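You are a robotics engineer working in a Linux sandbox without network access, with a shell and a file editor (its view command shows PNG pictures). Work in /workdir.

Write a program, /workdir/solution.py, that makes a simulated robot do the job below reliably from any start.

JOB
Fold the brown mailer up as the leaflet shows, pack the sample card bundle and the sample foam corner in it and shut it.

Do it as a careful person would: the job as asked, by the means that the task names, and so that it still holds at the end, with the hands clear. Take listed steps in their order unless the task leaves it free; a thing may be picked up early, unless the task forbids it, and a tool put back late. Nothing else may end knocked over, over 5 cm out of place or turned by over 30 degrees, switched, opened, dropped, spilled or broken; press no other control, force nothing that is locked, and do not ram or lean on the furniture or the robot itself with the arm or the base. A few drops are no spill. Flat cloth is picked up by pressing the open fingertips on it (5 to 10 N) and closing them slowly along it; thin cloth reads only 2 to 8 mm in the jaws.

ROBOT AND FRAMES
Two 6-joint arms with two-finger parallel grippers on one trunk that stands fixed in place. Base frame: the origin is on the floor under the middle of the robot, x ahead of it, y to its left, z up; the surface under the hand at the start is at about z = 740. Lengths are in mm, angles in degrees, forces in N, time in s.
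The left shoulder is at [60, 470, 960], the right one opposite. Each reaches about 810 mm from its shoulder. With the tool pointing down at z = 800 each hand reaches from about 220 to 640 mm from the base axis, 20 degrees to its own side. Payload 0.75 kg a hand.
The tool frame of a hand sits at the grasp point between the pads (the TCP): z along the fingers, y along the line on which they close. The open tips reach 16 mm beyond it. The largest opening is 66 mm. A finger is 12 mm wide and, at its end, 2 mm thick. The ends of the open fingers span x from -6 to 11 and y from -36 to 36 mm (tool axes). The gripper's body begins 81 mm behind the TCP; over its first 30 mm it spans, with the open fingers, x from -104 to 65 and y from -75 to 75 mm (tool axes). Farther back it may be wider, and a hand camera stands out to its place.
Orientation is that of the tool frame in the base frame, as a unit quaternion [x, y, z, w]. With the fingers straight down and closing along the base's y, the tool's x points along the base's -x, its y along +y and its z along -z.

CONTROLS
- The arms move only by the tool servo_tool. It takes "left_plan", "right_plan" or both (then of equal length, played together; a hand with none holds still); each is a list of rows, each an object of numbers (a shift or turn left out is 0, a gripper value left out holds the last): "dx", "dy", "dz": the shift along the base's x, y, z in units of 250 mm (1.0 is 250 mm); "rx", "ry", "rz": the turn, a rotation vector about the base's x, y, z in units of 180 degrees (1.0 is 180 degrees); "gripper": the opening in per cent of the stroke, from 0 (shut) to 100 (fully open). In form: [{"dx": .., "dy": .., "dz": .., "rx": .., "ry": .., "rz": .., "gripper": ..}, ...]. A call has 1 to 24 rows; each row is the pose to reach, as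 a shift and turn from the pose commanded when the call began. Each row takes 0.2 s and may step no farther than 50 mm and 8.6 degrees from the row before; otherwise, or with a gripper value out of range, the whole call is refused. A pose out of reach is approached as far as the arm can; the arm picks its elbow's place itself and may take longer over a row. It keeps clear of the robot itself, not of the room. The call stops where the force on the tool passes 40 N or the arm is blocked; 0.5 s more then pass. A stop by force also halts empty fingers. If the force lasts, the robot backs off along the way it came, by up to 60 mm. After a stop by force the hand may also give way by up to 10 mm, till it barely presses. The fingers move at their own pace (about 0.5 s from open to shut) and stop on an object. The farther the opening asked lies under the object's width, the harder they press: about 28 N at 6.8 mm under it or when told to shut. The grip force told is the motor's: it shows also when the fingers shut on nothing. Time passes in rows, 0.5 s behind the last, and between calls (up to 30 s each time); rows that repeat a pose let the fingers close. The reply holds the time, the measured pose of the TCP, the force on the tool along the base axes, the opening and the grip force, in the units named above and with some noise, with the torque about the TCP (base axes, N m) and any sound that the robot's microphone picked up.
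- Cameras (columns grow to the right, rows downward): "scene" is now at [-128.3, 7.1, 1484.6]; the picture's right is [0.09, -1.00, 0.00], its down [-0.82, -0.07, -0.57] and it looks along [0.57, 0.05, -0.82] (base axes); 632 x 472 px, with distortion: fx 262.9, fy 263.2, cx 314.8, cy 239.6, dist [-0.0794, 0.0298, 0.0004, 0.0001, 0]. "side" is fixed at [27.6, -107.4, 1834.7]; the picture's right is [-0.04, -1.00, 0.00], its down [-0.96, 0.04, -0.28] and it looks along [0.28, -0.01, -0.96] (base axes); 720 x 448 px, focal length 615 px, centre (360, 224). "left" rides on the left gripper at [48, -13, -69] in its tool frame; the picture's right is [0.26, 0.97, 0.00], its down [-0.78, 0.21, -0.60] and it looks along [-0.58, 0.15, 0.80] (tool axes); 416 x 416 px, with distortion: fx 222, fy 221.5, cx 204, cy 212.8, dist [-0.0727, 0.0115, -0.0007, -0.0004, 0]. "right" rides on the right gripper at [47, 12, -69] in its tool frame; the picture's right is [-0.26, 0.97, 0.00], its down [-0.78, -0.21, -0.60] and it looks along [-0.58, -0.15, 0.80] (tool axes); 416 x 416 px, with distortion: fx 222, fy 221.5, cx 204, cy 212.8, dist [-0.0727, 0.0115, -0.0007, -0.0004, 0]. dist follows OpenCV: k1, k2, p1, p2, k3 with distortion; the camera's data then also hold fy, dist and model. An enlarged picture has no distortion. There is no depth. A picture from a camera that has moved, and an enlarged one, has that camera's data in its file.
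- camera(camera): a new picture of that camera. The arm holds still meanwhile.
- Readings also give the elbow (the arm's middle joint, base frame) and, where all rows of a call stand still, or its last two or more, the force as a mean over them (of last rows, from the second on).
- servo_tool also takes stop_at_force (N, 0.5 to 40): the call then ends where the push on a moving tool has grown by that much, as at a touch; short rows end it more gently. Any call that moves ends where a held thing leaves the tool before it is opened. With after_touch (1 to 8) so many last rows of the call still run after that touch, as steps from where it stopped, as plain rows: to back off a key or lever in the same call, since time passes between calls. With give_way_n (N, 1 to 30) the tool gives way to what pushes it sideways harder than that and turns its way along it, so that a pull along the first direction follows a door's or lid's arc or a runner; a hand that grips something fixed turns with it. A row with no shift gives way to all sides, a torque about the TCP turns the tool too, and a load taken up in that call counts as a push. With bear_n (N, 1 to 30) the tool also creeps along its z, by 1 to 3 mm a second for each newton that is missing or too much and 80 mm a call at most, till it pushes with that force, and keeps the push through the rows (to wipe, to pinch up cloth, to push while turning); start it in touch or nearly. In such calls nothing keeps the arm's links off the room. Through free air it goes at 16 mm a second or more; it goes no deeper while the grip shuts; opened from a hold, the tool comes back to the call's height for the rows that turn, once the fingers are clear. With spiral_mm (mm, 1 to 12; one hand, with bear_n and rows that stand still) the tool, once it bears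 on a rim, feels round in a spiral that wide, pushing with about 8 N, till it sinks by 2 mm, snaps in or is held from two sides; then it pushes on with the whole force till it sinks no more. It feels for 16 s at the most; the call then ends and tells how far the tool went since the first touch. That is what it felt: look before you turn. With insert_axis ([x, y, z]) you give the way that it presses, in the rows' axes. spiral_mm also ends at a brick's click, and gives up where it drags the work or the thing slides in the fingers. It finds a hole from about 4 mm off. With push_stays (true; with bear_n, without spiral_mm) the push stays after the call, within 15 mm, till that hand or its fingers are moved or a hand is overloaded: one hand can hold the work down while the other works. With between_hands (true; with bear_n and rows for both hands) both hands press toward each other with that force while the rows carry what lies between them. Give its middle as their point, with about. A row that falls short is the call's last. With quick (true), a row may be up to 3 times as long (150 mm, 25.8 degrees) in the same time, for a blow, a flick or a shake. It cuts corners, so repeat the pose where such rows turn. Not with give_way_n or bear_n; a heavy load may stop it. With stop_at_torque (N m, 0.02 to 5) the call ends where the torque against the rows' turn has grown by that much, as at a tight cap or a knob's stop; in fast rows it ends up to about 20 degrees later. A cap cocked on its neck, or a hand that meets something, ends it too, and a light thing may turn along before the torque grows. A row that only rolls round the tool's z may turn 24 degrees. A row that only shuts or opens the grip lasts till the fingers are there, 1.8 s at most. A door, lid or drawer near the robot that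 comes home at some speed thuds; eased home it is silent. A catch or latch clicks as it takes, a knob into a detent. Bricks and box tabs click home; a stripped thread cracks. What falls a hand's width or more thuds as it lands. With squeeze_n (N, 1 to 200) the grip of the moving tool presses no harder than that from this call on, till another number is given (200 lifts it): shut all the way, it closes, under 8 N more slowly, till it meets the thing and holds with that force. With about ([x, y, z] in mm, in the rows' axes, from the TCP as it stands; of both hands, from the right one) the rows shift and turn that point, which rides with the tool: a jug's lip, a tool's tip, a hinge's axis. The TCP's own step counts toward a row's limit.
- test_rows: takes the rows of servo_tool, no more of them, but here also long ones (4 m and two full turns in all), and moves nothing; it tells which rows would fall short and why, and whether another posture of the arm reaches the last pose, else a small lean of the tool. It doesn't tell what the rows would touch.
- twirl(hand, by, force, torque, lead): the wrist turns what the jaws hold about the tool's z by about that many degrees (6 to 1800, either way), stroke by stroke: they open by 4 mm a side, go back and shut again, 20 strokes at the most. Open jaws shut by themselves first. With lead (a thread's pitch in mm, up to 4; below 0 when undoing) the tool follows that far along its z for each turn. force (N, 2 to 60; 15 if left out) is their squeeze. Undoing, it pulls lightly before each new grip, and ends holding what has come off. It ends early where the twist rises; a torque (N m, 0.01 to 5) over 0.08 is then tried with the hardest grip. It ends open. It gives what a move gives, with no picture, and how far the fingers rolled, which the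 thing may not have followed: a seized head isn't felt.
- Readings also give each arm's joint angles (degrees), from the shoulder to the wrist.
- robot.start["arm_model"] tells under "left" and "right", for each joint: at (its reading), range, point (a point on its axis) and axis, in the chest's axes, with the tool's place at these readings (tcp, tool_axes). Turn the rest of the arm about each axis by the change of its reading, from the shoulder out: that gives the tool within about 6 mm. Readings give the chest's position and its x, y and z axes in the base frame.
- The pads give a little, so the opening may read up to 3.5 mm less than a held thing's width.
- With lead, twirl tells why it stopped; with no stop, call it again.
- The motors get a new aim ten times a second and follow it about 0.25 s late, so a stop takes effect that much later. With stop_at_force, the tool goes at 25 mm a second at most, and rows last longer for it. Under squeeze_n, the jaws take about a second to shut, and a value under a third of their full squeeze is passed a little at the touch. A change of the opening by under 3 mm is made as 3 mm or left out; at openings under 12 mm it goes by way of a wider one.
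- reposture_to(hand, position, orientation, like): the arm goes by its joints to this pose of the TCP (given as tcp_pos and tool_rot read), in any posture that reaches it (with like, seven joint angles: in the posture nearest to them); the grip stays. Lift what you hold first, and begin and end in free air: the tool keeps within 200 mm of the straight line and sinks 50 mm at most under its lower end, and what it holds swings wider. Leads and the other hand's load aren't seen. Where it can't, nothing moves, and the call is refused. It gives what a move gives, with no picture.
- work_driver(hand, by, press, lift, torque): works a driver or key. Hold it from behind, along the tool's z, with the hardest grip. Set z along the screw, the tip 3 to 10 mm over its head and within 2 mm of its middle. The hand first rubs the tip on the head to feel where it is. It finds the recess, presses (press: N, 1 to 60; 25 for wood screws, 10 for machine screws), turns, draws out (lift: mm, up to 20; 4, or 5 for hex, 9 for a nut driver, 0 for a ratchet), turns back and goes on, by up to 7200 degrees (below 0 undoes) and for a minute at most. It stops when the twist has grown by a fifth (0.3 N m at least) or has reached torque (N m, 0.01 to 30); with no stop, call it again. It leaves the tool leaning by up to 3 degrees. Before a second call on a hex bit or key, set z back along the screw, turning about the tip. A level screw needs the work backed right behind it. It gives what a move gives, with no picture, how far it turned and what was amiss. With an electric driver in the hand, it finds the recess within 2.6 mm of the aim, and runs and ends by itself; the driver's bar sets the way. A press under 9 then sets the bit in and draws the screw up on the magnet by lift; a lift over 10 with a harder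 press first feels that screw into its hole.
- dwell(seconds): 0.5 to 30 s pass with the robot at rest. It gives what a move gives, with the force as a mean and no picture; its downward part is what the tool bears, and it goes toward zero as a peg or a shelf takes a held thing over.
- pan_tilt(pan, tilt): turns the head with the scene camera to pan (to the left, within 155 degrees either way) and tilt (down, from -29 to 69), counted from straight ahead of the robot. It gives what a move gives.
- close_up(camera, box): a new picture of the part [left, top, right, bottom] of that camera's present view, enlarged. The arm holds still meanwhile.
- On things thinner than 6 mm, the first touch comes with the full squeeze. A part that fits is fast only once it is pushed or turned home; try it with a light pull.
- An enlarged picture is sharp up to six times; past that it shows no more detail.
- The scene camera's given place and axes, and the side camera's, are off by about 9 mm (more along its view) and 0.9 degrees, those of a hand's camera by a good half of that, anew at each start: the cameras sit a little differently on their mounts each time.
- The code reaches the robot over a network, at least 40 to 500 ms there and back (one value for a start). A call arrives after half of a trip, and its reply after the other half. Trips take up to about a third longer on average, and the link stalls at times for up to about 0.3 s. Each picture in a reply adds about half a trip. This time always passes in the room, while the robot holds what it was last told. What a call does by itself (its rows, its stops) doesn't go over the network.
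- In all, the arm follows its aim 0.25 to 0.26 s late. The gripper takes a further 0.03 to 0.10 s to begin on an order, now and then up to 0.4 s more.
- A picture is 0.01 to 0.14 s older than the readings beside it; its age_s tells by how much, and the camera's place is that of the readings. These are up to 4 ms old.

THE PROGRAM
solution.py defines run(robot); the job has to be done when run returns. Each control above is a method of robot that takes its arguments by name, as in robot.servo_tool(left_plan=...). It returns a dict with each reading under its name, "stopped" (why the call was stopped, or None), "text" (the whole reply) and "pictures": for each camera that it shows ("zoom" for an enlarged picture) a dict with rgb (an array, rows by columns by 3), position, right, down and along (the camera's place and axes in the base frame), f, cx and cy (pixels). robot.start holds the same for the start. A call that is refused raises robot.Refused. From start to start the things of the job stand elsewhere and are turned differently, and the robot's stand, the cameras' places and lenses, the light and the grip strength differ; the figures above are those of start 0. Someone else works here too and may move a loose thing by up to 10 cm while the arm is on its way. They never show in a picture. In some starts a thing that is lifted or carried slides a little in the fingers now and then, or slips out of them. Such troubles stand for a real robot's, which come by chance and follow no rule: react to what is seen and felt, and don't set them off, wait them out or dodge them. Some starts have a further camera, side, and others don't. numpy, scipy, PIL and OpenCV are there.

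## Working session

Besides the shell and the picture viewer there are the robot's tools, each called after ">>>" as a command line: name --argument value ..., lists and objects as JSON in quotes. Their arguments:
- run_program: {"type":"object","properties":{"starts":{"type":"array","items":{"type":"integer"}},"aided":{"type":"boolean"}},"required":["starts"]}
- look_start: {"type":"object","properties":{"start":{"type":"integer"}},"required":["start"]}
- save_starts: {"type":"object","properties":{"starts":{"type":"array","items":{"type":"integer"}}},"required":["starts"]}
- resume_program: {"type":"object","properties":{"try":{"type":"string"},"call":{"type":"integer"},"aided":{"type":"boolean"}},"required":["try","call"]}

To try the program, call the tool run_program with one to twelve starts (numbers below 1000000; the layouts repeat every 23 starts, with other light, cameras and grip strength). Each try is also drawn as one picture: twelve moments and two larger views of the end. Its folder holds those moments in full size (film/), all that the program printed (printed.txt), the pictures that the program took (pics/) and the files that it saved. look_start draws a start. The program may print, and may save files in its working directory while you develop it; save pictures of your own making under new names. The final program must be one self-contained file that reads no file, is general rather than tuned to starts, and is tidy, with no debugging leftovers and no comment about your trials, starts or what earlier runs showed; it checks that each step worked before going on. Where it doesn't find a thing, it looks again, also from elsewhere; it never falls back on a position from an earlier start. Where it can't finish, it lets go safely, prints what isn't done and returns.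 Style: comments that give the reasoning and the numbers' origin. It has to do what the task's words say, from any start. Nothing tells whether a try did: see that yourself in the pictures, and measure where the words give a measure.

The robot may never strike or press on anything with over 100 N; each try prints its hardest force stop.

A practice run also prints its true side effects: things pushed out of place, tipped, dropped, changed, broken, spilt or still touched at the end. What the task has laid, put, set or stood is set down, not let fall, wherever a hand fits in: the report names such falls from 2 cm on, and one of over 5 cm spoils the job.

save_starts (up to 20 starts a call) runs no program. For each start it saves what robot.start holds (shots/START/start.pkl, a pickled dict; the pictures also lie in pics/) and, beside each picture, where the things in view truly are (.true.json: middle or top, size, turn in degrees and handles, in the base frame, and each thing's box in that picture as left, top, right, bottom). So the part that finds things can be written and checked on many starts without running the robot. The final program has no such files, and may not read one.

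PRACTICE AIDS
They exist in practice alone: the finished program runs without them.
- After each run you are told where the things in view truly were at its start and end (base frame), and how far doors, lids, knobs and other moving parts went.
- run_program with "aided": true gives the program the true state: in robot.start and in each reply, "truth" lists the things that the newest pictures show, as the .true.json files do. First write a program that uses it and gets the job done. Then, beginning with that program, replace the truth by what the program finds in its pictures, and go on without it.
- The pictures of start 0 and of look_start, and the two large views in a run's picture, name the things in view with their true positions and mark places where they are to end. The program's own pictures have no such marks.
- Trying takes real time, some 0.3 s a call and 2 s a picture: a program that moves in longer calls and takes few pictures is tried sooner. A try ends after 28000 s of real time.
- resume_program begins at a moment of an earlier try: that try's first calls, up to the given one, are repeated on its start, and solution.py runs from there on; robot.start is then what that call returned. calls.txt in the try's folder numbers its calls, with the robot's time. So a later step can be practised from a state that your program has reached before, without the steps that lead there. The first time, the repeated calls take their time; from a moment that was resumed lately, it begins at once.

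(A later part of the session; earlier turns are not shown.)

>>> run_program --starts '[0,1,3,4,6,7,8,9,10,11,13,17]' --aided true

```text
start 0: the program ran to its end; ended at 1356 s after 847 calls; force stops 1, the hardest at 40 N; side effects: sample box left roll is still touched; picture: runs/110_start0/film.png
truly, at the start (base frame, mm): brown mailer middle [289.0, -76.0, 741.0], turned -112.0 degrees; sample card bundle middle [326.0, 258.0, 748.0], turned 141.0 degrees; brown mailer inside top [293.0, -77.0, 743.0], turned -112.0 degrees; sample foam corner middle [416.0, -374.0, 748.0], turned 79.0 degrees; brown mailer left wall top middle [348.0, 72.0, 741.0], turned to 0.0 degrees (shut 90.0, open 0.0); brown mailer left outer wall middle [335.0, 40.0, 741.0], turned to -0.0 degrees (shut 90.0, open 0.0); brown mailer left inner wall middle [361.0, 104.0, 741.0], turned to 0.0 degrees (shut 90.0, open 0.0); brown mailer left back ear middle [412.0, -2.0, 741.0], turned to 0.0 degrees (shut 90.0, open 0.0); brown mailer left front ear middle [251.0, 63.0, 741.0], turned to -0.0 degrees (shut 90.0, open 0.0); brown mailer back wall middle [371.0, -109.0, 741.0], turned to -0.0 degrees (shut 90.0, open 0.0); brown mailer front wall middle [207.0, -43.0, 741.0], turned to 0.0 degrees (shut 90.0, open 0.0); brown mailer left lid wing middle [490.0, -44.0, 741.0], turned to 0.0 degrees (shut 90.0, open 0.0); brown mailer right back ear middle [326.0, -215.0, 741.0], turned to 0.0 degrees (shut 90.0, open 0.0); brown mailer right lid wing middle [412.0, -239.0, 741.0], turned to 0.0 degrees (shut 90.0, open 0.0); brown mailer lid middle [451.0, -141.0, 741.0], turned to -0.0 degrees (shut 90.0, open 0.0); brown mailer right outer wall middle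 [242.0, -192.0, 741.0], turned to -0.0 degrees (shut 90.0, open 0.0)
truly, at the end (base frame, mm): brown mailer middle [307.0, 432.0, 828.0], turned -93.0 degrees; sample card bundle middle [316.0, 426.0, 840.0], turned -101.0 degrees; brown mailer inside top [311.0, 431.0, 829.0], turned -93.0 degrees; sample foam corner middle [297.0, 404.0, 785.0], turned -101.0 degrees; brown mailer left wall top middle [309.0, 408.0, 936.0], turned to 82.8 degrees (shut 90.0, open 0.0); brown mailer left lid wing middle [309.0, 383.0, 931.0], turned to 103.2 degrees (shut 90.0, open 0.0); brown mailer left outer wall middle [309.0, 438.0, 927.0], turned to 89.6 degrees (shut 90.0, open 0.0); brown mailer left inner wall middle [309.0, 435.0, 921.0], turned to 96.9 degrees (shut 90.0, open 0.0); brown mailer left front ear middle [278.0, 439.0, 923.0], turned to 89.5 degrees (shut 90.0, open 0.0); brown mailer left back ear middle [340.0, 439.0, 922.0], turned to 89.5 degrees (shut 90.0, open 0.0); brown mailer lid middle [323.0, 339.0, 866.0], turned to 45.9 degrees (shut 90.0, open 0.0); brown mailer front wall middle [251.0, 404.0, 841.0], turned to 90.1 degrees (shut 90.0, open 0.0); brown mailer back wall middle [363.0, 403.0, 839.0], turned to 90.7 degrees (shut 90.0, open 0.0); brown mailer tuck flap middle [256.0, 310.0, 879.0], turned to 54.7 degrees (shut 90.0, open 0.0); brown mailer right lid wing middle [306.0, 324.0, 785.0], turned to 93.0 degrees (shut 90.0, open 0.0); brown mailer right wall top middle [306.0, 340.0, 768.0], turned to 93.3 degrees (shut 90.0, open 0.0)
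truly, parts that move: brown mailer left wall top turns from 90 (shut) to 0 (open) degrees: 0 at the start, -5.2 to 95 on the way, 82.8 at the end; brown mailer left outer wall turns from 90 (shut) to 0 (open) degrees: -0 at the start, -0 to 90.5 on the way, 89.6 at the end; brown mailer left inner wall turns from 90 (shut) to 0 (open) degrees: 0 at the start, 0 to 136.1 on the way, 96.9 at the end; brown mailer left back ear turns from 90 (shut) to 0 (open) degrees: 0 at the start, -1.8 to 155.2 on the way, 89.5 at the end; brown mailer left front ear turns from 90 (shut) to 0 (open) degrees: -0 at the start, -58.3 to 165.1 on the way, 89.5 at the end; brown mailer back wall turns from 90 (shut) to 0 (open) degrees: -0 at the start, -0.7 to 128.2 on the way, 90.7 at the end; brown mailer front wall turns from 90 (shut) to 0 (open) degrees: 0 at the start, 0 to 156.3 on the way, 90.1 at the end; brown mailer left lid wing turns from 90 (shut) to 0 (open) degrees: 0 at the start, 0 to 172 on the way, 103.2 at the end
FAILED the lid is not shut

start 1: the program ran to its end; ended at 1332 s after 807 calls; force stops 2, the hardest at 40 N; side effects: sample box left roll is still touched; picture: runs/110_start1/film.png
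truly, at the start (base frame, mm): brown mailer middle [302.0, 64.0, 741.0], turned -97.0 degrees; sample card bundle middle [355.0, 382.0, 748.0], turned 32.0 degrees; brown mailer inside top [306.0, 63.0, 743.0], turned -97.0 degrees; sample foam corner middle [315.0, -273.0, 748.0], turned 108.0 degrees; brown mailer right wall top middle [284.0, -95.0, 741.0], turned to 0.0 degrees (shut 90.0, open 0.0); brown mailer right inner wall middle [280.0, -129.0, 741.0], turned to 0.0 degrees (shut 90.0, open 0.0); brown mailer right back ear middle [375.0, -61.0, 741.0], turned to 0.0 degrees (shut 90.0, open 0.0); brown mailer right outer wall middle [288.0, -61.0, 741.0], turned to -0.0 degrees (shut 90.0, open 0.0); brown mailer right lid wing middle [464.0, -61.0, 741.0], turned to 0.0 degrees (shut 90.0, open 0.0); brown mailer right front ear middle [203.0, -41.0, 741.0], turned to -0.0 degrees (shut 90.0, open 0.0); brown mailer left inner wall middle [324.0, 256.0, 741.0], turned to 0.0 degrees (shut 90.0, open 0.0); brown mailer back wall middle [390.0, 54.0, 741.0], turned to -0.0 degrees (shut 90.0, open 0.0); brown mailer left back ear middle [401.0, 168.0, 741.0], turned to 0.0 degrees (shut 90.0, open 0.0); brown mailer left wall top middle [320.0, 222.0, 741.0], turned to 0.0 degrees (shut 90.0, open 0.0); brown mailer left lid wing middle [488.0, 148.0, 741.0], turned to 0.0 degrees (shut 90.0, open 0.0); brown mailer lid middle [476.0, 44.0, 741.0], turned to -0.0 degrees (shut 90.0, open 0.0)
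truly, at the end (base frame, mm): brown mailer middle [304.0, 422.0, 826.0], turned -93.0 degrees; sample card bundle middle [311.0, 416.0, 836.0], turned -109.0 degrees; brown mailer inside top [308.0, 421.0, 827.0], turned -93.0 degrees; sample foam corner middle [291.0, 391.0, 784.0], turned -109.0 degrees; brown mailer left wall top middle [306.0, 403.0, 935.0], turned to 81.4 degrees (shut 90.0, open 0.0); brown mailer left lid wing middle [304.0, 412.0, 916.0], turned to 103.2 degrees (shut 90.0, open 0.0); brown mailer left outer wall middle [306.0, 434.0, 924.0], turned to 89.6 degrees (shut 90.0, open 0.0); brown mailer left inner wall middle [306.0, 429.0, 919.0], turned to 97.8 degrees (shut 90.0, open 0.0); brown mailer left front ear middle [274.0, 434.0, 922.0], turned to 89.5 degrees (shut 90.0, open 0.0); brown mailer left back ear middle [337.0, 433.0, 920.0], turned to 89.5 degrees (shut 90.0, open 0.0); brown mailer lid middle [305.0, 359.0, 856.0], turned to 82.5 degrees (shut 90.0, open 0.0); brown mailer tuck flap middle [250.0, 379.0, 848.0], turned to 96.1 degrees (shut 90.0, open 0.0); brown mailer front wall middle [247.0, 395.0, 841.0], turned to 89.3 degrees (shut 90.0, open 0.0); brown mailer back wall middle [360.0, 393.0, 839.0], turned to 90.6 degrees (shut 90.0, open 0.0); brown mailer right lid wing middle [300.0, 346.0, 773.0], turned to 92.3 degrees (shut 90.0, open 0.0); brown mailer right wall top middle [301.0, 327.0, 772.0], turned to 94.1 degrees (shut 90.0, open 0.0)
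truly, parts that move: brown mailer right wall top turns from 90 (shut) to 0 (open) degrees: 0 at the start, -7.7 to 95 on the way, 94.1 at the end; brown mailer right inner wall turns from 90 (shut) to 0 (open) degrees: 0 at the start, 0 to 127.9 on the way, 85.3 at the end; brown mailer right back ear turns from 90 (shut) to 0 (open) degrees: 0 at the start, -2.7 to 158.2 on the way, 89.5 at the end; brown mailer right outer wall turns from 90 (shut) to 0 (open) degrees: -0 at the start, -0 to 91.7 on the way, 89.6 at the end; brown mailer right lid wing turns from 90 (shut) to 0 (open) degrees: 0 at the start, -0.2 to 172 on the way, 92.3 at the end; brown mailer right front ear turns from 90 (shut) to 0 (open) degrees: -0 at the start, -58.8 to 168.2 on the way, 89.5 at the end; brown mailer left inner wall turns from 90 (shut) to 0 (open) degrees: 0 at the start, 0 to 134.6 on the way, 97.8 at the end; brown mailer back wall turns from 90 (shut) to 0 (open) degrees: -0 at the start, -0.2 to 128.9 on the way, 90.6 at the end
DONE

start 3: the program ran to its end; ended at 941 s after 526 calls; force stops 0; side effects: none; picture: runs/110_start3/film.png
truly, at the start (base frame, mm): brown mailer middle [372.0, 7.0, 741.0], turned -53.0 degrees; sample card bundle middle [593.0, 298.0, 748.0], turned -44.0 degrees; brown mailer inside top [375.0, 9.0, 743.0], turned -53.0 degrees; sample foam corner middle [356.0, -371.0, 748.0], turned -116.0 degrees; brown mailer right front ear middle [372.0, -137.0, 741.0], turned to -0.0 degrees (shut 90.0, open 0.0); brown mailer front wall middle [302.0, -46.0, 741.0], turned to 0.0 degrees (shut 90.0, open 0.0); brown mailer right outer wall middle [448.0, -93.0, 741.0], turned to -0.0 degrees (shut 90.0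, open 0.0); brown mailer right wall top middle [469.0, -120.0, 741.0], turned to 0.0 degrees (shut 90.0, open 0.0); brown mailer right inner wall middle [489.0, -148.0, 741.0], turned to 0.0 degrees (shut 90.0, open 0.0); brown mailer left front ear middle [234.0, 46.0, 741.0], turned to -0.0 degrees (shut 90.0, open 0.0); brown mailer right back ear middle [511.0, -32.0, 741.0], turned to 0.0 degrees (shut 90.0, open 0.0); brown mailer back wall middle [442.0, 60.0, 741.0], turned to -0.0 degrees (shut 90.0, open 0.0); brown mailer left outer wall middle [297.0, 107.0, 741.0], turned to -0.0 degrees (shut 90.0, open 0.0); brown mailer left wall top middle [276.0, 135.0, 741.0], turned to 0.0 degrees (shut 90.0, open 0.0)
truly, at the end (base frame, mm): brown mailer middle [412.0, 7.0, 742.0], turned -83.0 degrees; sample card bundle middle [416.0, 441.0, 748.0], turned -29.0 degrees; brown mailer inside top [416.0, 7.0, 743.0], turned -83.0 degrees; sample foam corner middle [356.0, -371.0, 748.0], turned -116.0 degrees; brown mailer left inner wall middle [388.0, 197.0, 754.0], turned to 23.0 degrees (shut 90.0, open 0.0); brown mailer left wall top middle [392.0, 165.0, 742.0], turned to 0.1 degrees (shut 90.0, open 0.0); brown mailer right wall top middle [428.0, -129.0, 792.0], turned to 14.5 degrees (shut 90.0, open 0.0); brown mailer right inner wall middle [426.0, -107.0, 816.0], turned to 74.8 degrees (shut 90.0, open 0.0); brown mailer left outer wall middle [397.0, 131.0, 742.0], turned to -0.0 degrees (shut 90.0, open 0.0); brown mailer left front ear middle [367.0, 91.0, 774.0], turned to 91.5 degrees (shut 90.0, open 0.0); brown mailer left lid wing middle [518.0, 125.0, 842.0], turned to 14.9 degrees (shut 90.0, open 0.0); brown mailer right outer wall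 middle [426.0, -107.0, 765.0], turned to 49.0 degrees (shut 90.0, open 0.0); brown mailer right front ear middle [388.0, -86.0, 774.0], turned to 91.4 degrees (shut 90.0, open 0.0); brown mailer left back ear middle [453.0, 106.0, 780.0], turned to 80.8 degrees (shut 90.0, open 0.0); brown mailer right back ear middle [476.0, -81.0, 780.0], turned to 79.7 degrees (shut 90.0, open 0.0); brown mailer right lid wing middle [548.0, -83.0, 838.0], turned to -0.5 degrees (shut 90.0, open 0.0)
truly, parts that move: brown mailer right front ear turns from 90 (shut) to 0 (open) degrees: -0 at the start, -73.3 to 171.3 on the way, 91.4 at the end; brown mailer front wall turns from 90 (shut) to 0 (open) degrees: 0 at the start, 0 to 160.5 on the way, 84.5 at the end; brown mailer right outer wall turns from 90 (shut) to 0 (open) degrees: -0 at the start, -0.4 to 91 on the way, 49 at the end; brown mailer right wall top turns from 90 (shut) to 0 (open) degrees: 0 at the start, -7.8 to 31.8 on the way, 14.5 at the end; brown mailer right inner wall turns from 90 (shut) to 0 (open) degrees: 0 at the start, -0.7 to 127.7 on the way, 74.8 at the end; brown mailer left front ear turns from 90 (shut) to 0 (open) degrees: -0 at the start, -73.3 to 171.1 on the way, 91.5 at the end; brown mailer right back ear turns from 90 (shut) to 0 (open) degrees: 0 at the start, -4.7 to 154.5 on the way, 79.7 at the end; brown mailer back wall turns from 90 (shut) to 0 (open) degrees: -0 at the start, -0.1 to 124 on the way, 56 at the end
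FAILED the right wall is not locked

start 4: the program ran to its end; ended at 1179 s after 723 calls; force stops 1, the hardest at 42 N; side effects: sample box left roll is still touched; sample cards does not stay where it was left; picture: runs/110_start4/film.png
truly, at the start (base frame, mm): brown mailer middle [354.0, 116.0, 741.0], turned -79.0 degrees; sample card bundle middle [606.0, 333.0, 748.0], turned -4.0 degrees; brown mailer inside top [358.0, 117.0, 743.0], turned -79.0 degrees; sample foam corner middle [311.0, -274.0, 748.0], turned -94.0 degrees; brown mailer right front ear middle [290.0, -13.0, 741.0], turned to -0.0 degrees (shut 90.0, open 0.0); brown mailer right wall top middle [384.0, -41.0, 741.0], turned to 0.0 degrees (shut 90.0, open 0.0); brown mailer right outer wall middle [377.0, -7.0, 741.0], turned to -0.0 degrees (shut 90.0, open 0.0); brown mailer right inner wall middle [390.0, -75.0, 741.0], turned to 0.0 degrees (shut 90.0, open 0.0); brown mailer front wall middle [268.0, 100.0, 741.0], turned to 0.0 degrees (shut 90.0, open 0.0); brown mailer right back ear middle [460.0, 19.0, 741.0], turned to 0.0 degrees (shut 90.0, open 0.0); brown mailer left back ear middle [418.0, 245.0, 741.0], turned to 0.0 degrees (shut 90.0, open 0.0); brown mailer left outer wall middle [331.0, 239.0, 741.0], turned to -0.0 degrees (shut 90.0, open 0.0); brown mailer left wall top middle [324.0, 273.0, 741.0], turned to 0.0 degrees (shut 90.0, open 0.0); brown mailer left inner wall middle [318.0, 307.0, 741.0], turned to 0.0 degrees (shut 90.0, open 0.0); brown mailer left lid wing middle [506.0, 252.0, 741.0], turned to 0.0 degrees (shut 90.0, open 0.0); brown mailer back wall middle [441.0, 132.0, 741.0], turned to -0.0 degrees (shut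 90.0, open 0.0)
truly, at the end (base frame, mm): brown mailer middle [303.0, 424.0, 826.0], turned -90.0 degrees; sample card bundle middle [312.0, 421.0, 843.0], turned -92.0 degrees; brown mailer inside top [307.0, 423.0, 827.0], turned -90.0 degrees; sample foam corner middle [295.0, 396.0, 788.0], turned -92.0 degrees; brown mailer left wall top middle [304.0, 403.0, 935.0], turned to 81.4 degrees (shut 90.0, open 0.0); brown mailer left outer wall middle [303.0, 433.0, 925.0], turned to 89.6 degrees (shut 90.0, open 0.0); brown mailer left inner wall middle [303.0, 429.0, 919.0], turned to 97.9 degrees (shut 90.0, open 0.0); brown mailer left lid wing middle [304.0, 420.0, 912.0], turned to 103.3 degrees (shut 90.0, open 0.0); brown mailer left front ear middle [272.0, 433.0, 921.0], turned to 89.5 degrees (shut 90.0, open 0.0); brown mailer left back ear middle [334.0, 434.0, 921.0], turned to 89.5 degrees (shut 90.0, open 0.0); brown mailer lid middle [304.0, 369.0, 851.0], turned to 91.1 degrees (shut 90.0, open 0.0); brown mailer tuck flap middle [249.0, 396.0, 839.0], turned to 88.4 degrees (shut 90.0, open 0.0); brown mailer front wall middle [246.0, 396.0, 839.0], turned to 89.3 degrees (shut 90.0, open 0.0); brown mailer back wall middle [359.0, 396.0, 839.0], turned to 91.0 degrees (shut 90.0, open 0.0); brown mailer right lid wing middle [304.0, 357.0, 766.0], turned to 89.0 degrees (shut 90.0, open 0.0); brown mailer right wall top middle [303.0, 330.0, 769.0], turned to 94.0 degrees (shut 90.0, open 0.0)
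truly, parts that move: brown mailer right front ear turns from 90 (shut) to 0 (open) degrees: -0 at the start, -71.4 to 171 on the way, 89.5 at the end; brown mailer right wall top turns from 90 (shut) to 0 (open) degrees: 0 at the start, -0.7 to 95 on the way, 94 at the end; brown mailer right outer wall turns from 90 (shut) to 0 (open) degrees: -0 at the start, -0.1 to 90.5 on the way, 89.6 at the end; brown mailer right inner wall turns from 90 (shut) to 0 (open) degrees: 0 at the start, 0 to 130.7 on the way, 85.3 at the end; brown mailer front wall turns from 90 (shut) to 0 (open) degrees: 0 at the start, 0 to 160.1 on the way, 89.3 at the end; brown mailer right back ear turns from 90 (shut) to 0 (open) degrees: 0 at the start, -3.9 to 158.4 on the way, 89.5 at the end; brown mailer left back ear turns from 90 (shut) to 0 (open) degrees: 0 at the start, -2.1 to 157.9 on the way, 89.5 at the end; brown mailer left outer wall turns from 90 (shut) to 0 (open) degrees: -0 at the start, -0 to 90.5 on the way, 89.6 at the end
FAILED the lid is not shut

start 6: the program ran to its end; ended at 832 s after 453 calls; force stops 0; side effects: none; picture: runs/110_start6/film.png
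truly, at the start (base frame, mm): brown mailer middle [331.0, 21.0, 741.0], turned -57.0 degrees; sample card bundle middle [296.0, 357.0, 748.0], turned -144.0 degrees; brown mailer inside top [334.0, 24.0, 743.0], turned -57.0 degrees; sample foam corner middle [429.0, -278.0, 748.0], turned -140.0 degrees; brown mailer left back ear middle [340.0, 165.0, 741.0], turned to 0.0 degrees (shut 90.0, open 0.0); brown mailer left lid wing middle [420.0, 205.0, 741.0], turned to 0.0 degrees (shut 90.0, open 0.0); brown mailer right front ear middle [321.0, -122.0, 741.0], turned to -0.0 degrees (shut 90.0, open 0.0); brown mailer right outer wall middle [399.0, -83.0, 741.0], turned to -0.0 degrees (shut 90.0, open 0.0); brown mailer right wall top middle [418.0, -113.0, 741.0], turned to 0.0 degrees (shut 90.0, open 0.0); brown mailer right inner wall middle [437.0, -141.0, 741.0], turned to 0.0 degrees (shut 90.0, open 0.0); brown mailer left outer wall middle [262.0, 126.0, 741.0], turned to -0.0 degrees (shut 90.0, open 0.0); brown mailer left wall top middle [243.0, 155.0, 741.0], turned to 0.0 degrees (shut 90.0, open 0.0); brown mailer front wall middle [257.0, -27.0, 741.0], turned to 0.0 degrees (shut 90.0, open 0.0); brown mailer left inner wall middle [225.0, 184.0, 741.0], turned to 0.0 degrees (shut 90.0, open 0.0); brown mailer back wall middle [405.0, 70.0, 741.0], turned to -0.0 degrees (shut 90.0, open 0.0); brown mailer lid middle [477.0, 117.0, 741.0], turned to -0.0 degrees (shut 90.0, open 0.0)
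truly, at the end (base frame, mm): brown mailer middle [392.0, 19.0, 741.0], turned -87.0 degrees; sample card bundle middle [368.0, 444.0, 748.0], turned 152.0 degrees; brown mailer inside top [396.0, 20.0, 743.0], turned -87.0 degrees; sample foam corner middle [417.0, -358.0, 748.0], turned -150.0 degrees; brown mailer right wall top middle [396.0, -71.0, 805.0], turned to 82.2 degrees (shut 90.0, open 0.0); brown mailer right inner wall middle [396.0, -67.0, 774.0], turned to 97.1 degrees (shut 90.0, open 0.0); brown mailer right outer wall middle [396.0, -74.0, 773.0], turned to 89.6 degrees (shut 90.0, open 0.0); brown mailer right lid wing middle [462.0, -82.0, 859.0], turned to -1.2 degrees (shut 90.0, open 0.0); brown mailer right back ear middle [429.0, -69.0, 773.0], turned to 89.5 degrees (shut 90.0, open 0.0); brown mailer right front ear middle [364.0, -72.0, 773.0], turned to 89.5 degrees (shut 90.0, open 0.0); brown mailer lid middle [456.0, 23.0, 859.0], turned to -2.8 degrees (shut 90.0, open 0.0); brown mailer back wall middle [449.0, 22.0, 773.0], turned to 87.3 degrees (shut 90.0, open 0.0); brown mailer front wall middle [334.0, 16.0, 773.0], turned to 88.0 degrees (shut 90.0, open 0.0); brown mailer tuck flap middle [464.0, 23.0, 941.0], turned to 0.1 degrees (shut 90.0, open 0.0); brown mailer left front ear middle [355.0, 108.0, 773.0], turned to 89.8 degrees (shut 90.0, open 0.0); brown mailer left back ear middle [420.0, 114.0, 773.0], turned to 81.5 degrees (shut 90.0, open 0.0)
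truly, parts that move: brown mailer left back ear turns from 90 (shut) to 0 (open) degrees: 0 at the start, -1.3 to 155.9 on the way, 81.5 at the end; brown mailer left lid wing turns from 90 (shut) to 0 (open) degrees: 0 at the start, 0 to 47.1 on the way, 14.9 at the end; brown mailer right front ear turns from 90 (shut) to 0 (open) degrees: -0 at the start, -73.8 to 167.7 on the way, 89.5 at the end; brown mailer right outer wall turns from 90 (shut) to 0 (open) degrees: -0 at the start, -0 to 90.5 on the way, 89.6 at the end; brown mailer right wall top turns from 90 (shut) to 0 (open) degrees: 0 at the start, -0.7 to 83.3 on the way, 82.2 at the end; brown mailer right inner wall turns from 90 (shut) to 0 (open) degrees: 0 at the start, 0 to 131.7 on the way, 97.1 at the end; brown mailer left outer wall turns from 90 (shut) to 0 (open) degrees: -0 at the start, -0 to 0.1 on the way, 0.1 at the end; brown mailer left wall top turns from 90 (shut) to 0 (open) degrees: 0 at the start, -0.5 to 0.2 on the way, 0.2 at the end
Traceback (most recent call last):
  File "/workdir/dev/go.py", line 28, in go
    f(); check(j,n)
    ~^^
  File "/workdir/src/j_job.py", line 162, in build_right_side
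    self.build_side('right', self.build_right)
    ~~~~~~~~~~~~~~~^^^^^^^^^^^^^^^^^^^^^^^^^^^
  File "/workdir/src/j_job.py", line 147, in build_side
    self.attempt(act)
    ~~~~~~~~~~~~^^^^^
  File "/workdir/src/j_job.py", line 40, in attempt
    act()
    ~~~^^
  File "/workdir/src/j_job.py", line 139, in act
    self.seat_side(hand)
    ~~~~~~~~~~~~~~^^^^^^
  File "/workdir/src/h_fold.py", line 220, in seat_side
    self.reposture(other, REST[other], DOWN)
    ~~~~~~~~~~~~~~^^^^^^^^^^^^^^^^^^^^^^^^^^
  File "/workdir/src/d_arm.py", line 151, in reposture
    self.take(self.robot.reposture_to(hand=hand, position=(p + TABLE).tolist(), orientation=Rotation.from_matrix(R).as_quat().tolist(),
              ~~~~~~~~~~~~~~~~~~~~~~~^^^^^^^^^^^^^^^^^^^^^^^^^^^^^^^^^^^^^^^^^^^^^^^^^^^^^^^^^^^^^^^^^^^^^^^^^^^^^^^^^^^^^^^^^^^^^^^^^^
  File "/workdir/dev/devjob.py", line 17, in call
    r=f(**kw); s.n+=1
Refused: it found no way there; nothing moved

start 7: the program ran to its end; ended at 1460 s after 799 calls; force stops 2, the hardest at 40 N; side effects: sample box left roll is still touched; picture: runs/110_start7/film.png
truly, at the start (base frame, mm): brown mailer middle [323.0, 23.0, 741.0], turned -92.0 degrees; sample card bundle middle [466.0, 232.0, 748.0], turned 36.0 degrees; brown mailer inside top [327.0, 23.0, 743.0], turned -92.0 degrees; sample foam corner middle [463.0, -242.0, 748.0], turned -61.0 degrees; brown mailer right wall top middle [316.0, -137.0, 741.0], turned to 0.0 degrees (shut 90.0, open 0.0); brown mailer right inner wall middle [315.0, -171.0, 741.0], turned to 0.0 degrees (shut 90.0, open 0.0); brown mailer right outer wall middle [318.0, -102.0, 741.0], turned to -0.0 degrees (shut 90.0, open 0.0); brown mailer right back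 ear middle [405.0, -95.0, 741.0], turned to 0.0 degrees (shut 90.0, open 0.0); brown mailer right front ear middle [232.0, -88.0, 741.0], turned to -0.0 degrees (shut 90.0, open 0.0); brown mailer left outer wall middle [327.0, 148.0, 741.0], turned to -0.0 degrees (shut 90.0, open 0.0); brown mailer left wall top middle [329.0, 183.0, 741.0], turned to 0.0 degrees (shut 90.0, open 0.0); brown mailer left inner wall middle [330.0, 217.0, 741.0], turned to 0.0 degrees (shut 90.0, open 0.0); brown mailer left front ear middle [240.0, 141.0, 741.0], turned to -0.0 degrees (shut 90.0, open 0.0); brown mailer left back ear middle [414.0, 135.0, 741.0], turned to 0.0 degrees (shut 90.0, open 0.0); brown mailer right lid wing middle [493.0, -89.0, 741.0], turned to 0.0 degrees (shut 90.0, open 0.0); brown mailer back wall middle [411.0, 20.0, 741.0], turned to -0.0 degrees (shut 90.0, open 0.0)
truly, at the end (base frame, mm): brown mailer middle [302.0, 440.0, 832.0], turned -88.0 degrees; sample card bundle middle [311.0, 433.0, 843.0], turned -95.0 degrees; brown mailer inside top [306.0, 439.0, 832.0], turned -88.0 degrees; sample foam corner middle [297.0, 417.0, 786.0], turned -95.0 degrees; brown mailer left wall top middle [302.0, 403.0, 936.0], turned to 80.9 degrees (shut 90.0, open 0.0); brown mailer left outer wall middle [302.0, 435.0, 930.0], turned to 89.6 degrees (shut 90.0, open 0.0); brown mailer left inner wall middle [302.0, 431.0, 924.0], turned to 98.4 degrees (shut 90.0, open 0.0); brown mailer left lid wing middle [327.0, 364.0, 962.0], turned to -14.3 degrees (shut 90.0, open 0.0); brown mailer left front ear middle [270.0, 435.0, 926.0], turned to 89.5 degrees (shut 90.0, open 0.0); brown mailer left back ear middle [333.0, 436.0, 927.0], turned to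 89.5 degrees (shut 90.0, open 0.0); brown mailer lid middle [323.0, 339.0, 860.0], turned to 39.7 degrees (shut 90.0, open 0.0); brown mailer front wall middle [246.0, 409.0, 840.0], turned to 89.6 degrees (shut 90.0, open 0.0); brown mailer back wall middle [358.0, 410.0, 840.0], turned to 90.8 degrees (shut 90.0, open 0.0); brown mailer tuck flap middle [286.0, 272.0, 879.0], turned to -36.2 degrees (shut 90.0, open 0.0); brown mailer right lid wing middle [306.0, 332.0, 779.0], turned to 95.2 degrees (shut 90.0, open 0.0); brown mailer right inner wall middle [303.0, 386.0, 757.0], turned to 86.4 degrees (shut 90.0, open 0.0)
truly, parts that move: brown mailer right wall top turns from 90 (shut) to 0 (open) degrees: 0 at the start, -0.5 to 95 on the way, 93 at the end; brown mailer right inner wall turns from 90 (shut) to 0 (open) degrees: 0 at the start, 0 to 130.4 on the way, 86.4 at the end; brown mailer right outer wall turns from 90 (shut) to 0 (open) degrees: -0 at the start, -0 to 90.5 on the way, 89.6 at the end; brown mailer right back ear turns from 90 (shut) to 0 (open) degrees: 0 at the start, -3.7 to 157.4 on the way, 89.5 at the end; brown mailer right front ear turns from 90 (shut) to 0 (open) degrees: -0 at the start, -76.5 to 168.4 on the way, 89.5 at the end; brown mailer left outer wall turns from 90 (shut) to 0 (open) degrees: -0 at the start, -0 to 90.5 on the way, 89.6 at the end; brown mailer left wall top turns from 90 (shut) to 0 (open) degrees: 0 at the start, -6.4 to 95.1 on the way, 80.9 at the end; brown mailer left inner wall turns from 90 (shut) to 0 (open) degrees: 0 at the start, 0 to 133.4 on the way, 98.4 at the end
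DONE

start 8: the program ran to its end; ended at 1681 s after 871 calls; force stops 1, the hardest at 40 N; side effects: none; picture: runs/110_start8/film.png
truly, at the start (base frame, mm): brown mailer middle [319.0, -35.0, 741.0], turned -72.0 degrees; sample card bundle middle [301.0, 400.0, 748.0], turned -92.0 degrees; brown mailer inside top [323.0, -34.0, 743.0], turned -72.0 degrees; sample foam corner middle [372.0, -326.0, 748.0], turned -100.0 degrees; brown mailer right wall top middle [368.0, -188.0, 741.0], turned to 0.0 degrees (shut 90.0, open 0.0); brown mailer right inner wall middle [378.0, -220.0, 741.0], turned to 0.0 degrees (shut 90.0, open 0.0); brown mailer right outer wall middle [357.0, -155.0, 741.0], turned to -0.0 degrees (shut 90.0, open 0.0); brown mailer right front ear middle [272.0, -171.0, 741.0], turned to -0.0 degrees (shut 90.0, open 0.0); brown mailer right back ear middle [437.0, -119.0, 741.0], turned to 0.0 degrees (shut 90.0, open 0.0); brown mailer front wall middle [236.0, -62.0, 741.0], turned to 0.0 degrees (shut 90.0, open 0.0); brown mailer right lid wing middle [518.0, -83.0, 741.0], turned to 0.0 degrees (shut 90.0, open 0.0); brown mailer left outer wall middle [281.0, 84.0, 741.0], turned to -0.0 degrees (shut 90.0, open 0.0); brown mailer left wall top middle [271.0, 117.0, 741.0], turned to 0.0 degrees (shut 90.0, open 0.0); brown mailer back wall middle [403.0, -9.0, 741.0], turned to -0.0 degrees (shut 90.0, open 0.0); brown mailer left inner wall middle [260.0, 150.0, 741.0], turned to 0.0 degrees (shut 90.0, open 0.0); brown mailer left front ear middle [202.0, 48.0, 741.0], turned to -0.0 degrees (shut 90.0, open 0.0)
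truly, at the end (base frame, mm): brown mailer middle [366.0, -26.0, 742.0], turned -84.0 degrees; sample card bundle middle [369.0, 34.0, 751.0], turned 96.0 degrees; brown mailer inside top [369.0, -26.0, 743.0], turned -84.0 degrees; sample foam corner middle [349.0, -29.0, 752.0], turned -84.0 degrees; brown mailer right wall top middle [375.0, -116.0, 804.0], turned to 93.8 degrees (shut 90.0, open 0.0); brown mailer right front ear middle [343.0, -119.0, 772.0], turned to 89.5 degrees (shut 90.0, open 0.0); brown mailer right outer wall middle [375.0, -119.0, 773.0], turned to 89.6 degrees (shut 90.0, open 0.0); brown mailer right inner wall middle [375.0, -112.0, 773.0], turned to 85.5 degrees (shut 90.0, open 0.0); brown mailer right lid wing middle [376.0, -106.0, 781.0], turned to 93.6 degrees (shut 90.0, open 0.0); brown mailer right back ear middle [407.0, -112.0, 772.0], turned to 89.5 degrees (shut 90.0, open 0.0); brown mailer left lid wing middle [356.0, 76.0, 815.0], turned to -26.5 degrees (shut 90.0, open 0.0); brown mailer left wall top middle [356.0, 64.0, 804.0], turned to 95.0 degrees (shut 90.0, open 0.0); brown mailer left outer wall middle [356.0, 67.0, 773.0], turned to 89.5 degrees (shut 90.0, open 0.0); brown mailer left front ear middle [324.0, 60.0, 772.0], turned to 89.5 degrees (shut 90.0, open 0.0); brown mailer left back ear middle [388.0, 67.0, 772.0], turned to 89.5 degrees (shut 90.0, open 0.0); brown mailer left inner wall middle [356.0, 60.0, 773.0], turned to 84.3 degrees (shut 90.0, open 0.0)
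truly, parts that move: brown mailer right wall top turns from 90 (shut) to 0 (open) degrees: 0 at the start, -1.5 to 95 on the way, 93.8 at the end; brown mailer right inner wall turns from 90 (shut) to 0 (open) degrees: 0 at the start, 0 to 127 on the way, 85.5 at the end; brown mailer right outer wall turns from 90 (shut) to 0 (open) degrees: -0 at the start, -0.1 to 90.5 on the way, 89.6 at the end; brown mailer right front ear turns from 90 (shut) to 0 (open) degrees: -0 at the start, -18.6 to 168.3 on the way, 89.5 at the end; brown mailer right back ear turns from 90 (shut) to 0 (open) degrees: 0 at the start, -3.2 to 156.6 on the way, 89.5 at the end; brown mailer front wall turns from 90 (shut) to 0 (open) degrees: 0 at the start, 0 to 142.6 on the way, 89.4 at the end; brown mailer right lid wing turns from 90 (shut) to 0 (open) degrees: 0 at the start, -1.5 to 172 on the way, 93.6 at the end; brown mailer left outer wall turns from 90 (shut) to 0 (open) degrees: -0 at the start, -0 to 90.5 on the way, 89.5 at the end
FAILED the mailer keeps being moved

start 9: the program ran to its end; ended at 956 s after 556 calls; force stops 2, the hardest at 46 N; side effects: none; picture: runs/110_start9/film.png
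truly, at the start (base frame, mm): brown mailer middle [311.0, -40.0, 741.0], turned -162.0 degrees; sample card bundle middle [613.0, 189.0, 748.0], turned 93.0 degrees; brown mailer inside top [312.0, -43.0, 743.0], turned -162.0 degrees; sample foam corner middle [239.0, -383.0, 748.0], turned 166.0 degrees; mailer leaflet middle [296.0, -602.0, 873.0], turned -135.0 degrees; brown mailer tuck flap middle [389.0, -285.0, 741.0], turned to -0.0 degrees (shut 90.0, open 0.0); brown mailer lid middle [364.0, -206.0, 741.0], turned to -0.0 degrees (shut 90.0, open 0.0); brown mailer right lid wing middle [264.0, -238.0, 741.0], turned to 0.0 degrees (shut 90.0, open 0.0); brown mailer left lid wing middle [464.0, -174.0, 741.0], turned to 0.0 degrees (shut 90.0, open 0.0)
truly, at the end (base frame, mm): brown mailer middle [412.0, 3.0, 742.0], turned -83.0 degrees; sample card bundle middle [527.0, 323.0, 748.0], turned 150.0 degrees; brown mailer inside top [416.0, 3.0, 743.0], turned -83.0 degrees; sample foam corner middle [239.0, -383.0, 748.0], turned 166.0 degrees; mailer leaflet middle [296.0, -602.0, 873.0], turned -135.0 degrees; brown mailer left inner wall middle [388.0, 193.0, 754.0], turned to 23.1 degrees (shut 90.0, open 0.0); brown mailer left wall top middle [392.0, 161.0, 742.0], turned to 0.1 degrees (shut 90.0, open 0.0); brown mailer right wall top middle [429.0, -131.0, 793.0], turned to 38.6 degrees (shut 90.0, open 0.0); brown mailer right inner wall middle [425.0, -102.0, 807.0], turned to 70.8 degrees (shut 90.0, open 0.0); brown mailer left outer wall middle [396.0, 127.0, 742.0], turned to -0.0 degrees (shut 90.0, open 0.0); brown mailer left front ear middle [365.0, 87.0, 775.0], turned to 90.9 degrees (shut 90.0, open 0.0); brown mailer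 right front ear middle [388.0, -91.0, 775.0], turned to 89.3 degrees (shut 90.0, open 0.0); brown mailer right outer wall middle [426.0, -110.0, 766.0], turned to 49.2 degrees (shut 90.0, open 0.0); brown mailer left lid wing middle [514.0, 121.0, 844.0], turned to 13.7 degrees (shut 90.0, open 0.0); brown mailer left back ear middle [451.0, 103.0, 780.0], turned to 79.9 degrees (shut 90.0, open 0.0); brown mailer right back ear middle [474.0, -84.0, 780.0], turned to 81.2 degrees (shut 90.0, open 0.0)
truly, parts that move: brown mailer tuck flap turns from 90 (shut) to 0 (open) degrees: -0 at the start, -0 to 0.3 on the way, 0.2 at the end; brown mailer lid turns from 90 (shut) to 0 (open) degrees: -0 at the start, -19.2 to 32.8 on the way, -3.2 at the end; brown mailer right lid wing turns from 90 (shut) to 0 (open) degrees: 0 at the start, -1.4 to 0.2 on the way, -1.4 at the end; brown mailer left lid wing turns from 90 (shut) to 0 (open) degrees: 0 at the start, 0 to 44.3 on the way, 13.7 at the end; brown mailer left front ear turns from 90 (shut) to 0 (open) degrees: -0 at the start, -51.7 to 167.5 on the way, 90.9 at the end; brown mailer front wall turns from 90 (shut) to 0 (open) degrees: 0 at the start, 0 to 154.5 on the way, 82.7 at the end; brown mailer right back ear turns from 90 (shut) to 0 (open) degrees: 0 at the start, -1.9 to 157.7 on the way, 81.2 at the end; brown mailer back wall turns from 90 (shut) to 0 (open) degrees: -0 at the start, -1.6 to 128.5 on the way, 58.8 at the end
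FAILED the right wall is not locked

start 10: the program ran to its end; ended at 1206 s after 695 calls; force stops 4, the hardest at 40 N; side effects: none; picture: runs/110_start10/film.png
truly, at the start (base frame, mm): brown mailer middle [312.0, -55.0, 741.0], turned -58.0 degrees; sample card bundle middle [401.0, 231.0, 748.0], turned -147.0 degrees; brown mailer inside top [316.0, -53.0, 743.0], turned -58.0 degrees; sample foam corner middle [317.0, -408.0, 748.0], turned -80.0 degrees; brown mailer left back ear middle [326.0, 88.0, 741.0], turned to 0.0 degrees (shut 90.0, open 0.0); brown mailer back wall middle [388.0, -9.0, 741.0], turned to -0.0 degrees (shut 90.0, open 0.0); brown mailer left lid wing middle [406.0, 126.0, 741.0], turned to 0.0 degrees (shut 90.0, open 0.0); brown mailer left outer wall middle [247.0, 51.0, 741.0], turned to -0.0 degrees (shut 90.0, open 0.0); brown mailer left wall top middle [229.0, 81.0, 741.0], turned to 0.0 degrees (shut 90.0, open 0.0); brown mailer lid middle [461.0, 36.0, 741.0], turned to -0.0 degrees (shut 90.0, open 0.0); brown mailer left inner wall middle [211.0, 110.0, 741.0], turned to 0.0 degrees (shut 90.0, open 0.0); brown mailer right front ear middle [299.0, -198.0, 741.0], turned to -0.0 degrees (shut 90.0, open 0.0); brown mailer right outer wall middle [378.0, -161.0, 741.0], turned to -0.0 degrees (shut 90.0, open 0.0); brown mailer right wall top middle [396.0, -191.0, 741.0], turned to 0.0 degrees (shut 90.0, open 0.0); brown mailer left front ear middle [178.0, -3.0, 741.0], turned to -0.0 degrees (shut 90.0, open 0.0); brown mailer front wall middle [238.0, -101.0, 741.0], turned to 0.0 degrees (shut 90.0, open 0.0)
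truly, at the end (base frame, mm): brown mailer middle [289.0, 8.0, 742.0], turned -132.0 degrees; sample card bundle middle [319.0, 38.0, 751.0], turned -133.0 degrees; brown mailer inside top [292.0, 6.0, 743.0], turned -132.0 degrees; sample foam corner middle [263.0, -26.0, 752.0], turned 137.0 degrees; mailer leaflet middle [605.0, -372.0, 873.0], turned -91.0 degrees; brown mailer right lid wing middle [234.0, -84.0, 848.0], turned to -2.3 degrees (shut 90.0, open 0.0); brown mailer left lid wing middle [374.0, 73.0, 848.0], turned to -1.9 degrees (shut 90.0, open 0.0); brown mailer left front ear middle [325.0, 97.0, 772.0], turned to 89.5 degrees (shut 90.0, open 0.0); brown mailer left wall top middle [349.0, 76.0, 804.0], turned to 94.9 degrees (shut 90.0, open 0.0); brown mailer right back ear middle [252.0, -79.0, 771.0], turned to 89.5 degrees (shut 90.0, open 0.0); brown mailer left outer wall middle [351.0, 78.0, 773.0], turned to 89.6 degrees (shut 90.0, open 0.0); brown mailer tuck flap middle [265.0, 30.0, 911.0], turned to 0.0 degrees (shut 90.0, open 0.0); brown mailer left inner wall middle [346.0, 73.0, 773.0], turned to 84.9 degrees (shut 90.0, open 0.0); brown mailer right wall top middle [228.0, -59.0, 804.0], turned to 93.7 degrees (shut 90.0, open 0.0); brown mailer right outer wall middle [226.0, -61.0, 773.0], turned to 89.6 degrees (shut 90.0, open 0.0); brown mailer right inner wall middle [231.0, -56.0, 773.0], turned to 85.7 degrees (shut 90.0, open 0.0)
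truly, parts that move: brown mailer left back ear turns from 90 (shut) to 0 (open) degrees: 0 at the start, -2.7 to 154.7 on the way, 89.5 at the end; brown mailer back wall turns from 90 (shut) to 0 (open) degrees: -0 at the start, -0.1 to 128.8 on the way, 91.1 at the end; brown mailer left lid wing turns from 90 (shut) to 0 (open) degrees: 0 at the start, -12 to 47 on the way, -1.9 at the end; brown mailer left outer wall turns from 90 (shut) to 0 (open) degrees: -0 at the start, -0.1 to 90.5 on the way, 89.6 at the end; brown mailer left wall top turns from 90 (shut) to 0 (open) degrees: 0 at the start, -5.3 to 95.3 on the way, 94.9 at the end; brown mailer lid turns from 90 (shut) to 0 (open) degrees: -0 at the start, -18.8 to 67.4 on the way, 38.1 at the end; brown mailer left inner wall turns from 90 (shut) to 0 (open) degrees: 0 at the start, 0 to 134.8 on the way, 84.9 at the end; brown mailer right front ear turns from 90 (shut) to 0 (open) degrees: -0 at the start, -44.8 to 168 on the way, 89.5 at the end
FAILED the right wing panel does not stay folded

start 11: the program ran to its end; ended at 834 s after 512 calls; force stops 1, the hardest at 40 N; side effects: none; picture: runs/110_start11/film.png
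truly, at the start (base frame, mm): brown mailer middle [231.0, -14.0, 741.0], turned -101.0 degrees; sample card bundle middle [314.0, 298.0, 748.0], turned 176.0 degrees; brown mailer inside top [235.0, -14.0, 743.0], turned -101.0 degrees; sample foam corner middle [380.0, -276.0, 748.0], turned 168.0 degrees; brown mailer left back ear middle [338.0, 82.0, 741.0], turned to 0.0 degrees (shut 90.0, open 0.0); brown mailer left wall top middle [262.0, 143.0, 741.0], turned to 0.0 degrees (shut 90.0, open 0.0); brown mailer left outer wall middle [255.0, 109.0, 741.0], turned to -0.0 degrees (shut 90.0, open 0.0); brown mailer left inner wall middle [269.0, 177.0, 741.0], turned to 0.0 degrees (shut 90.0, open 0.0); brown mailer right back ear middle [294.0, -143.0, 741.0], turned to 0.0 degrees (shut 90.0, open 0.0); brown mailer left lid wing middle [423.0, 56.0, 741.0], turned to 0.0 degrees (shut 90.0, open 0.0); brown mailer right lid wing middle [382.0, -151.0, 741.0], turned to 0.0 degrees (shut 90.0, open 0.0); brown mailer back wall middle [318.0, -31.0, 741.0], turned to -0.0 degrees (shut 90.0, open 0.0); brown mailer lid middle [402.0, -47.0, 741.0], turned to -0.0 degrees (shut 90.0, open 0.0); brown mailer left front ear middle [168.0, 116.0, 741.0], turned to -0.0 degrees (shut 90.0, open 0.0); brown mailer right outer wall middle [207.0, -136.0, 741.0], turned to -0.0 degrees (shut 90.0, open 0.0); brown mailer right wall top middle [200.0, -170.0, 741.0], turned to 0.0 degrees (shut 90.0, open 0.0)
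truly, at the end (base frame, mm): brown mailer middle [419.0, 10.0, 742.0], turned -86.0 degrees; sample card bundle middle [366.0, 403.0, 748.0], turned -30.0 degrees; brown mailer inside top [423.0, 10.0, 743.0], turned -86.0 degrees; sample foam corner middle [364.0, -359.0, 748.0], turned -150.0 degrees; brown mailer left inner wall middle [405.0, 201.0, 754.0], turned to 23.5 degrees (shut 90.0, open 0.0); mailer leaflet middle [595.0, -373.0, 873.0], turned -96.0 degrees; brown mailer left wall top middle [407.0, 169.0, 742.0], turned to 0.1 degrees (shut 90.0, open 0.0); brown mailer right wall top middle [429.0, -126.0, 792.0], turned to 37.1 degrees (shut 90.0, open 0.0); brown mailer left outer wall middle [410.0, 134.0, 742.0], turned to -0.0 degrees (shut 90.0, open 0.0); brown mailer right inner wall middle [427.0, -97.0, 807.0], turned to 71.5 degrees (shut 90.0, open 0.0); brown mailer left front ear middle [377.0, 98.0, 774.0], turned to 88.2 degrees (shut 90.0, open 0.0); brown mailer right outer wall middle [427.0, -104.0, 765.0], turned to 48.1 degrees (shut 90.0, open 0.0); brown mailer right front ear middle [391.0, -83.0, 774.0], turned to 89.4 degrees (shut 90.0, open 0.0); brown mailer left lid wing middle [531.0, 123.0, 842.0], turned to 15.4 degrees (shut 90.0, open 0.0); brown mailer left back ear middle [464.0, 107.0, 780.0], turned to 80.2 degrees (shut 90.0, open 0.0); brown mailer right back ear middle [478.0, -81.0, 780.0], turned to 78.7 degrees (shut 90.0, open 0.0)
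truly, parts that move: brown mailer left back ear turns from 90 (shut) to 0 (open) degrees: 0 at the start, -1.8 to 157 on the way, 80.2 at the end; brown mailer left wall top turns from 90 (shut) to 0 (open) degrees: 0 at the start, -0.3 to 0.2 on the way, 0.1 at the end; brown mailer left outer wall turns from 90 (shut) to 0 (open) degrees: -0 at the start, -0 to 0.4 on the way, -0 at the end; brown mailer left inner wall turns from 90 (shut) to 0 (open) degrees: 0 at the start, 0 to 55.5 on the way, 23.5 at the end; brown mailer right back ear turns from 90 (shut) to 0 (open) degrees: 0 at the start, -1.3 to 154.5 on the way, 78.7 at the end; brown mailer left lid wing turns from 90 (shut) to 0 (open) degrees: 0 at the start, 0 to 46.6 on the way, 15.4 at the end; brown mailer right lid wing turns from 90 (shut) to 0 (open) degrees: 0 at the start, -0.8 to 0.1 on the way, -0.7 at the end; brown mailer back wall turns from 90 (shut) to 0 (open) degrees: -0 at the start, -0.1 to 127.1 on the way, 56.8 at the end
FAILED the right wall is not locked

start 13: the program ran to its end; ended at 841 s after 494 calls; force stops 0; side effects: none; picture: runs/110_start13/film.png
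truly, at the start (base frame, mm): brown mailer middle [253.0, -77.0, 741.0], turned -82.0 degrees; sample card bundle middle [281.0, 252.0, 748.0], turned 71.0 degrees; brown mailer inside top [257.0, -77.0, 743.0], turned -82.0 degrees; sample foam corner middle [360.0, -388.0, 748.0], turned -158.0 degrees; brown mailer left back ear middle [324.0, 49.0, 741.0], turned to 0.0 degrees (shut 90.0, open 0.0); brown mailer right back ear middle [355.0, -179.0, 741.0], turned to 0.0 degrees (shut 90.0, open 0.0); brown mailer left lid wing middle [412.0, 51.0, 741.0], turned to 0.0 degrees (shut 90.0, open 0.0); brown mailer right wall top middle [275.0, -235.0, 741.0], turned to 0.0 degrees (shut 90.0, open 0.0); brown mailer right outer wall middle [270.0, -201.0, 741.0], turned to -0.0 degrees (shut 90.0, open 0.0); brown mailer right inner wall middle [279.0, -269.0, 741.0], turned to 0.0 degrees (shut 90.0, open 0.0); brown mailer right lid wing middle [441.0, -158.0, 741.0], turned to 0.0 degrees (shut 90.0, open 0.0); brown mailer left wall top middle [232.0, 81.0, 741.0], turned to 0.0 degrees (shut 90.0, open 0.0); brown mailer left outer wall middle [236.0, 47.0, 741.0], turned to -0.0 degrees (shut 90.0, open 0.0); brown mailer left inner wall middle [227.0, 115.0, 741.0], turned to 0.0 degrees (shut 90.0, open 0.0); brown mailer back wall middle [341.0, -65.0, 741.0], turned to -0.0 degrees (shut 90.0, open 0.0); brown mailer lid middle [426.0, -54.0, 741.0], turned to -0.0 degrees (shut 90.0, open 0.0)
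truly, at the end (base frame, mm): brown mailer middle [398.0, 6.0, 742.0], turned -85.0 degrees; sample card bundle middle [371.0, 401.0, 748.0], turned -30.0 degrees; brown mailer inside top [402.0, 7.0, 743.0], turned -85.0 degrees; sample foam corner middle [360.0, -388.0, 748.0], turned -158.0 degrees; brown mailer left inner wall middle [381.0, 198.0, 752.0], turned to 18.8 degrees (shut 90.0, open 0.0); mailer leaflet middle [592.0, -402.0, 873.0], turned -89.0 degrees; brown mailer left wall top middle [384.0, 166.0, 742.0], turned to 0.1 degrees (shut 90.0, open 0.0); brown mailer right wall top middle [411.0, -129.0, 792.0], turned to 9.0 degrees (shut 90.0, open 0.0); brown mailer right inner wall middle [409.0, -110.0, 818.0], turned to 74.7 degrees (shut 90.0, open 0.0); brown mailer left outer wall middle [387.0, 131.0, 742.0], turned to -0.0 degrees (shut 90.0, open 0.0); brown mailer left front ear middle [354.0, 94.0, 775.0], turned to 86.5 degrees (shut 90.0, open 0.0); brown mailer left lid wing middle [505.0, 121.0, 843.0], turned to 15.0 degrees (shut 90.0, open 0.0); brown mailer right outer wall middle [409.0, -107.0, 766.0], turned to 49.4 degrees (shut 90.0, open 0.0); brown mailer left back ear middle [442.0, 105.0, 780.0], turned to 79.2 degrees (shut 90.0, open 0.0); brown mailer right front ear middle [371.0, -86.0, 775.0], turned to 90.3 degrees (shut 90.0, open 0.0); brown mailer right back ear middle [459.0, -83.0, 780.0], turned to 80.3 degrees (shut 90.0, open 0.0)
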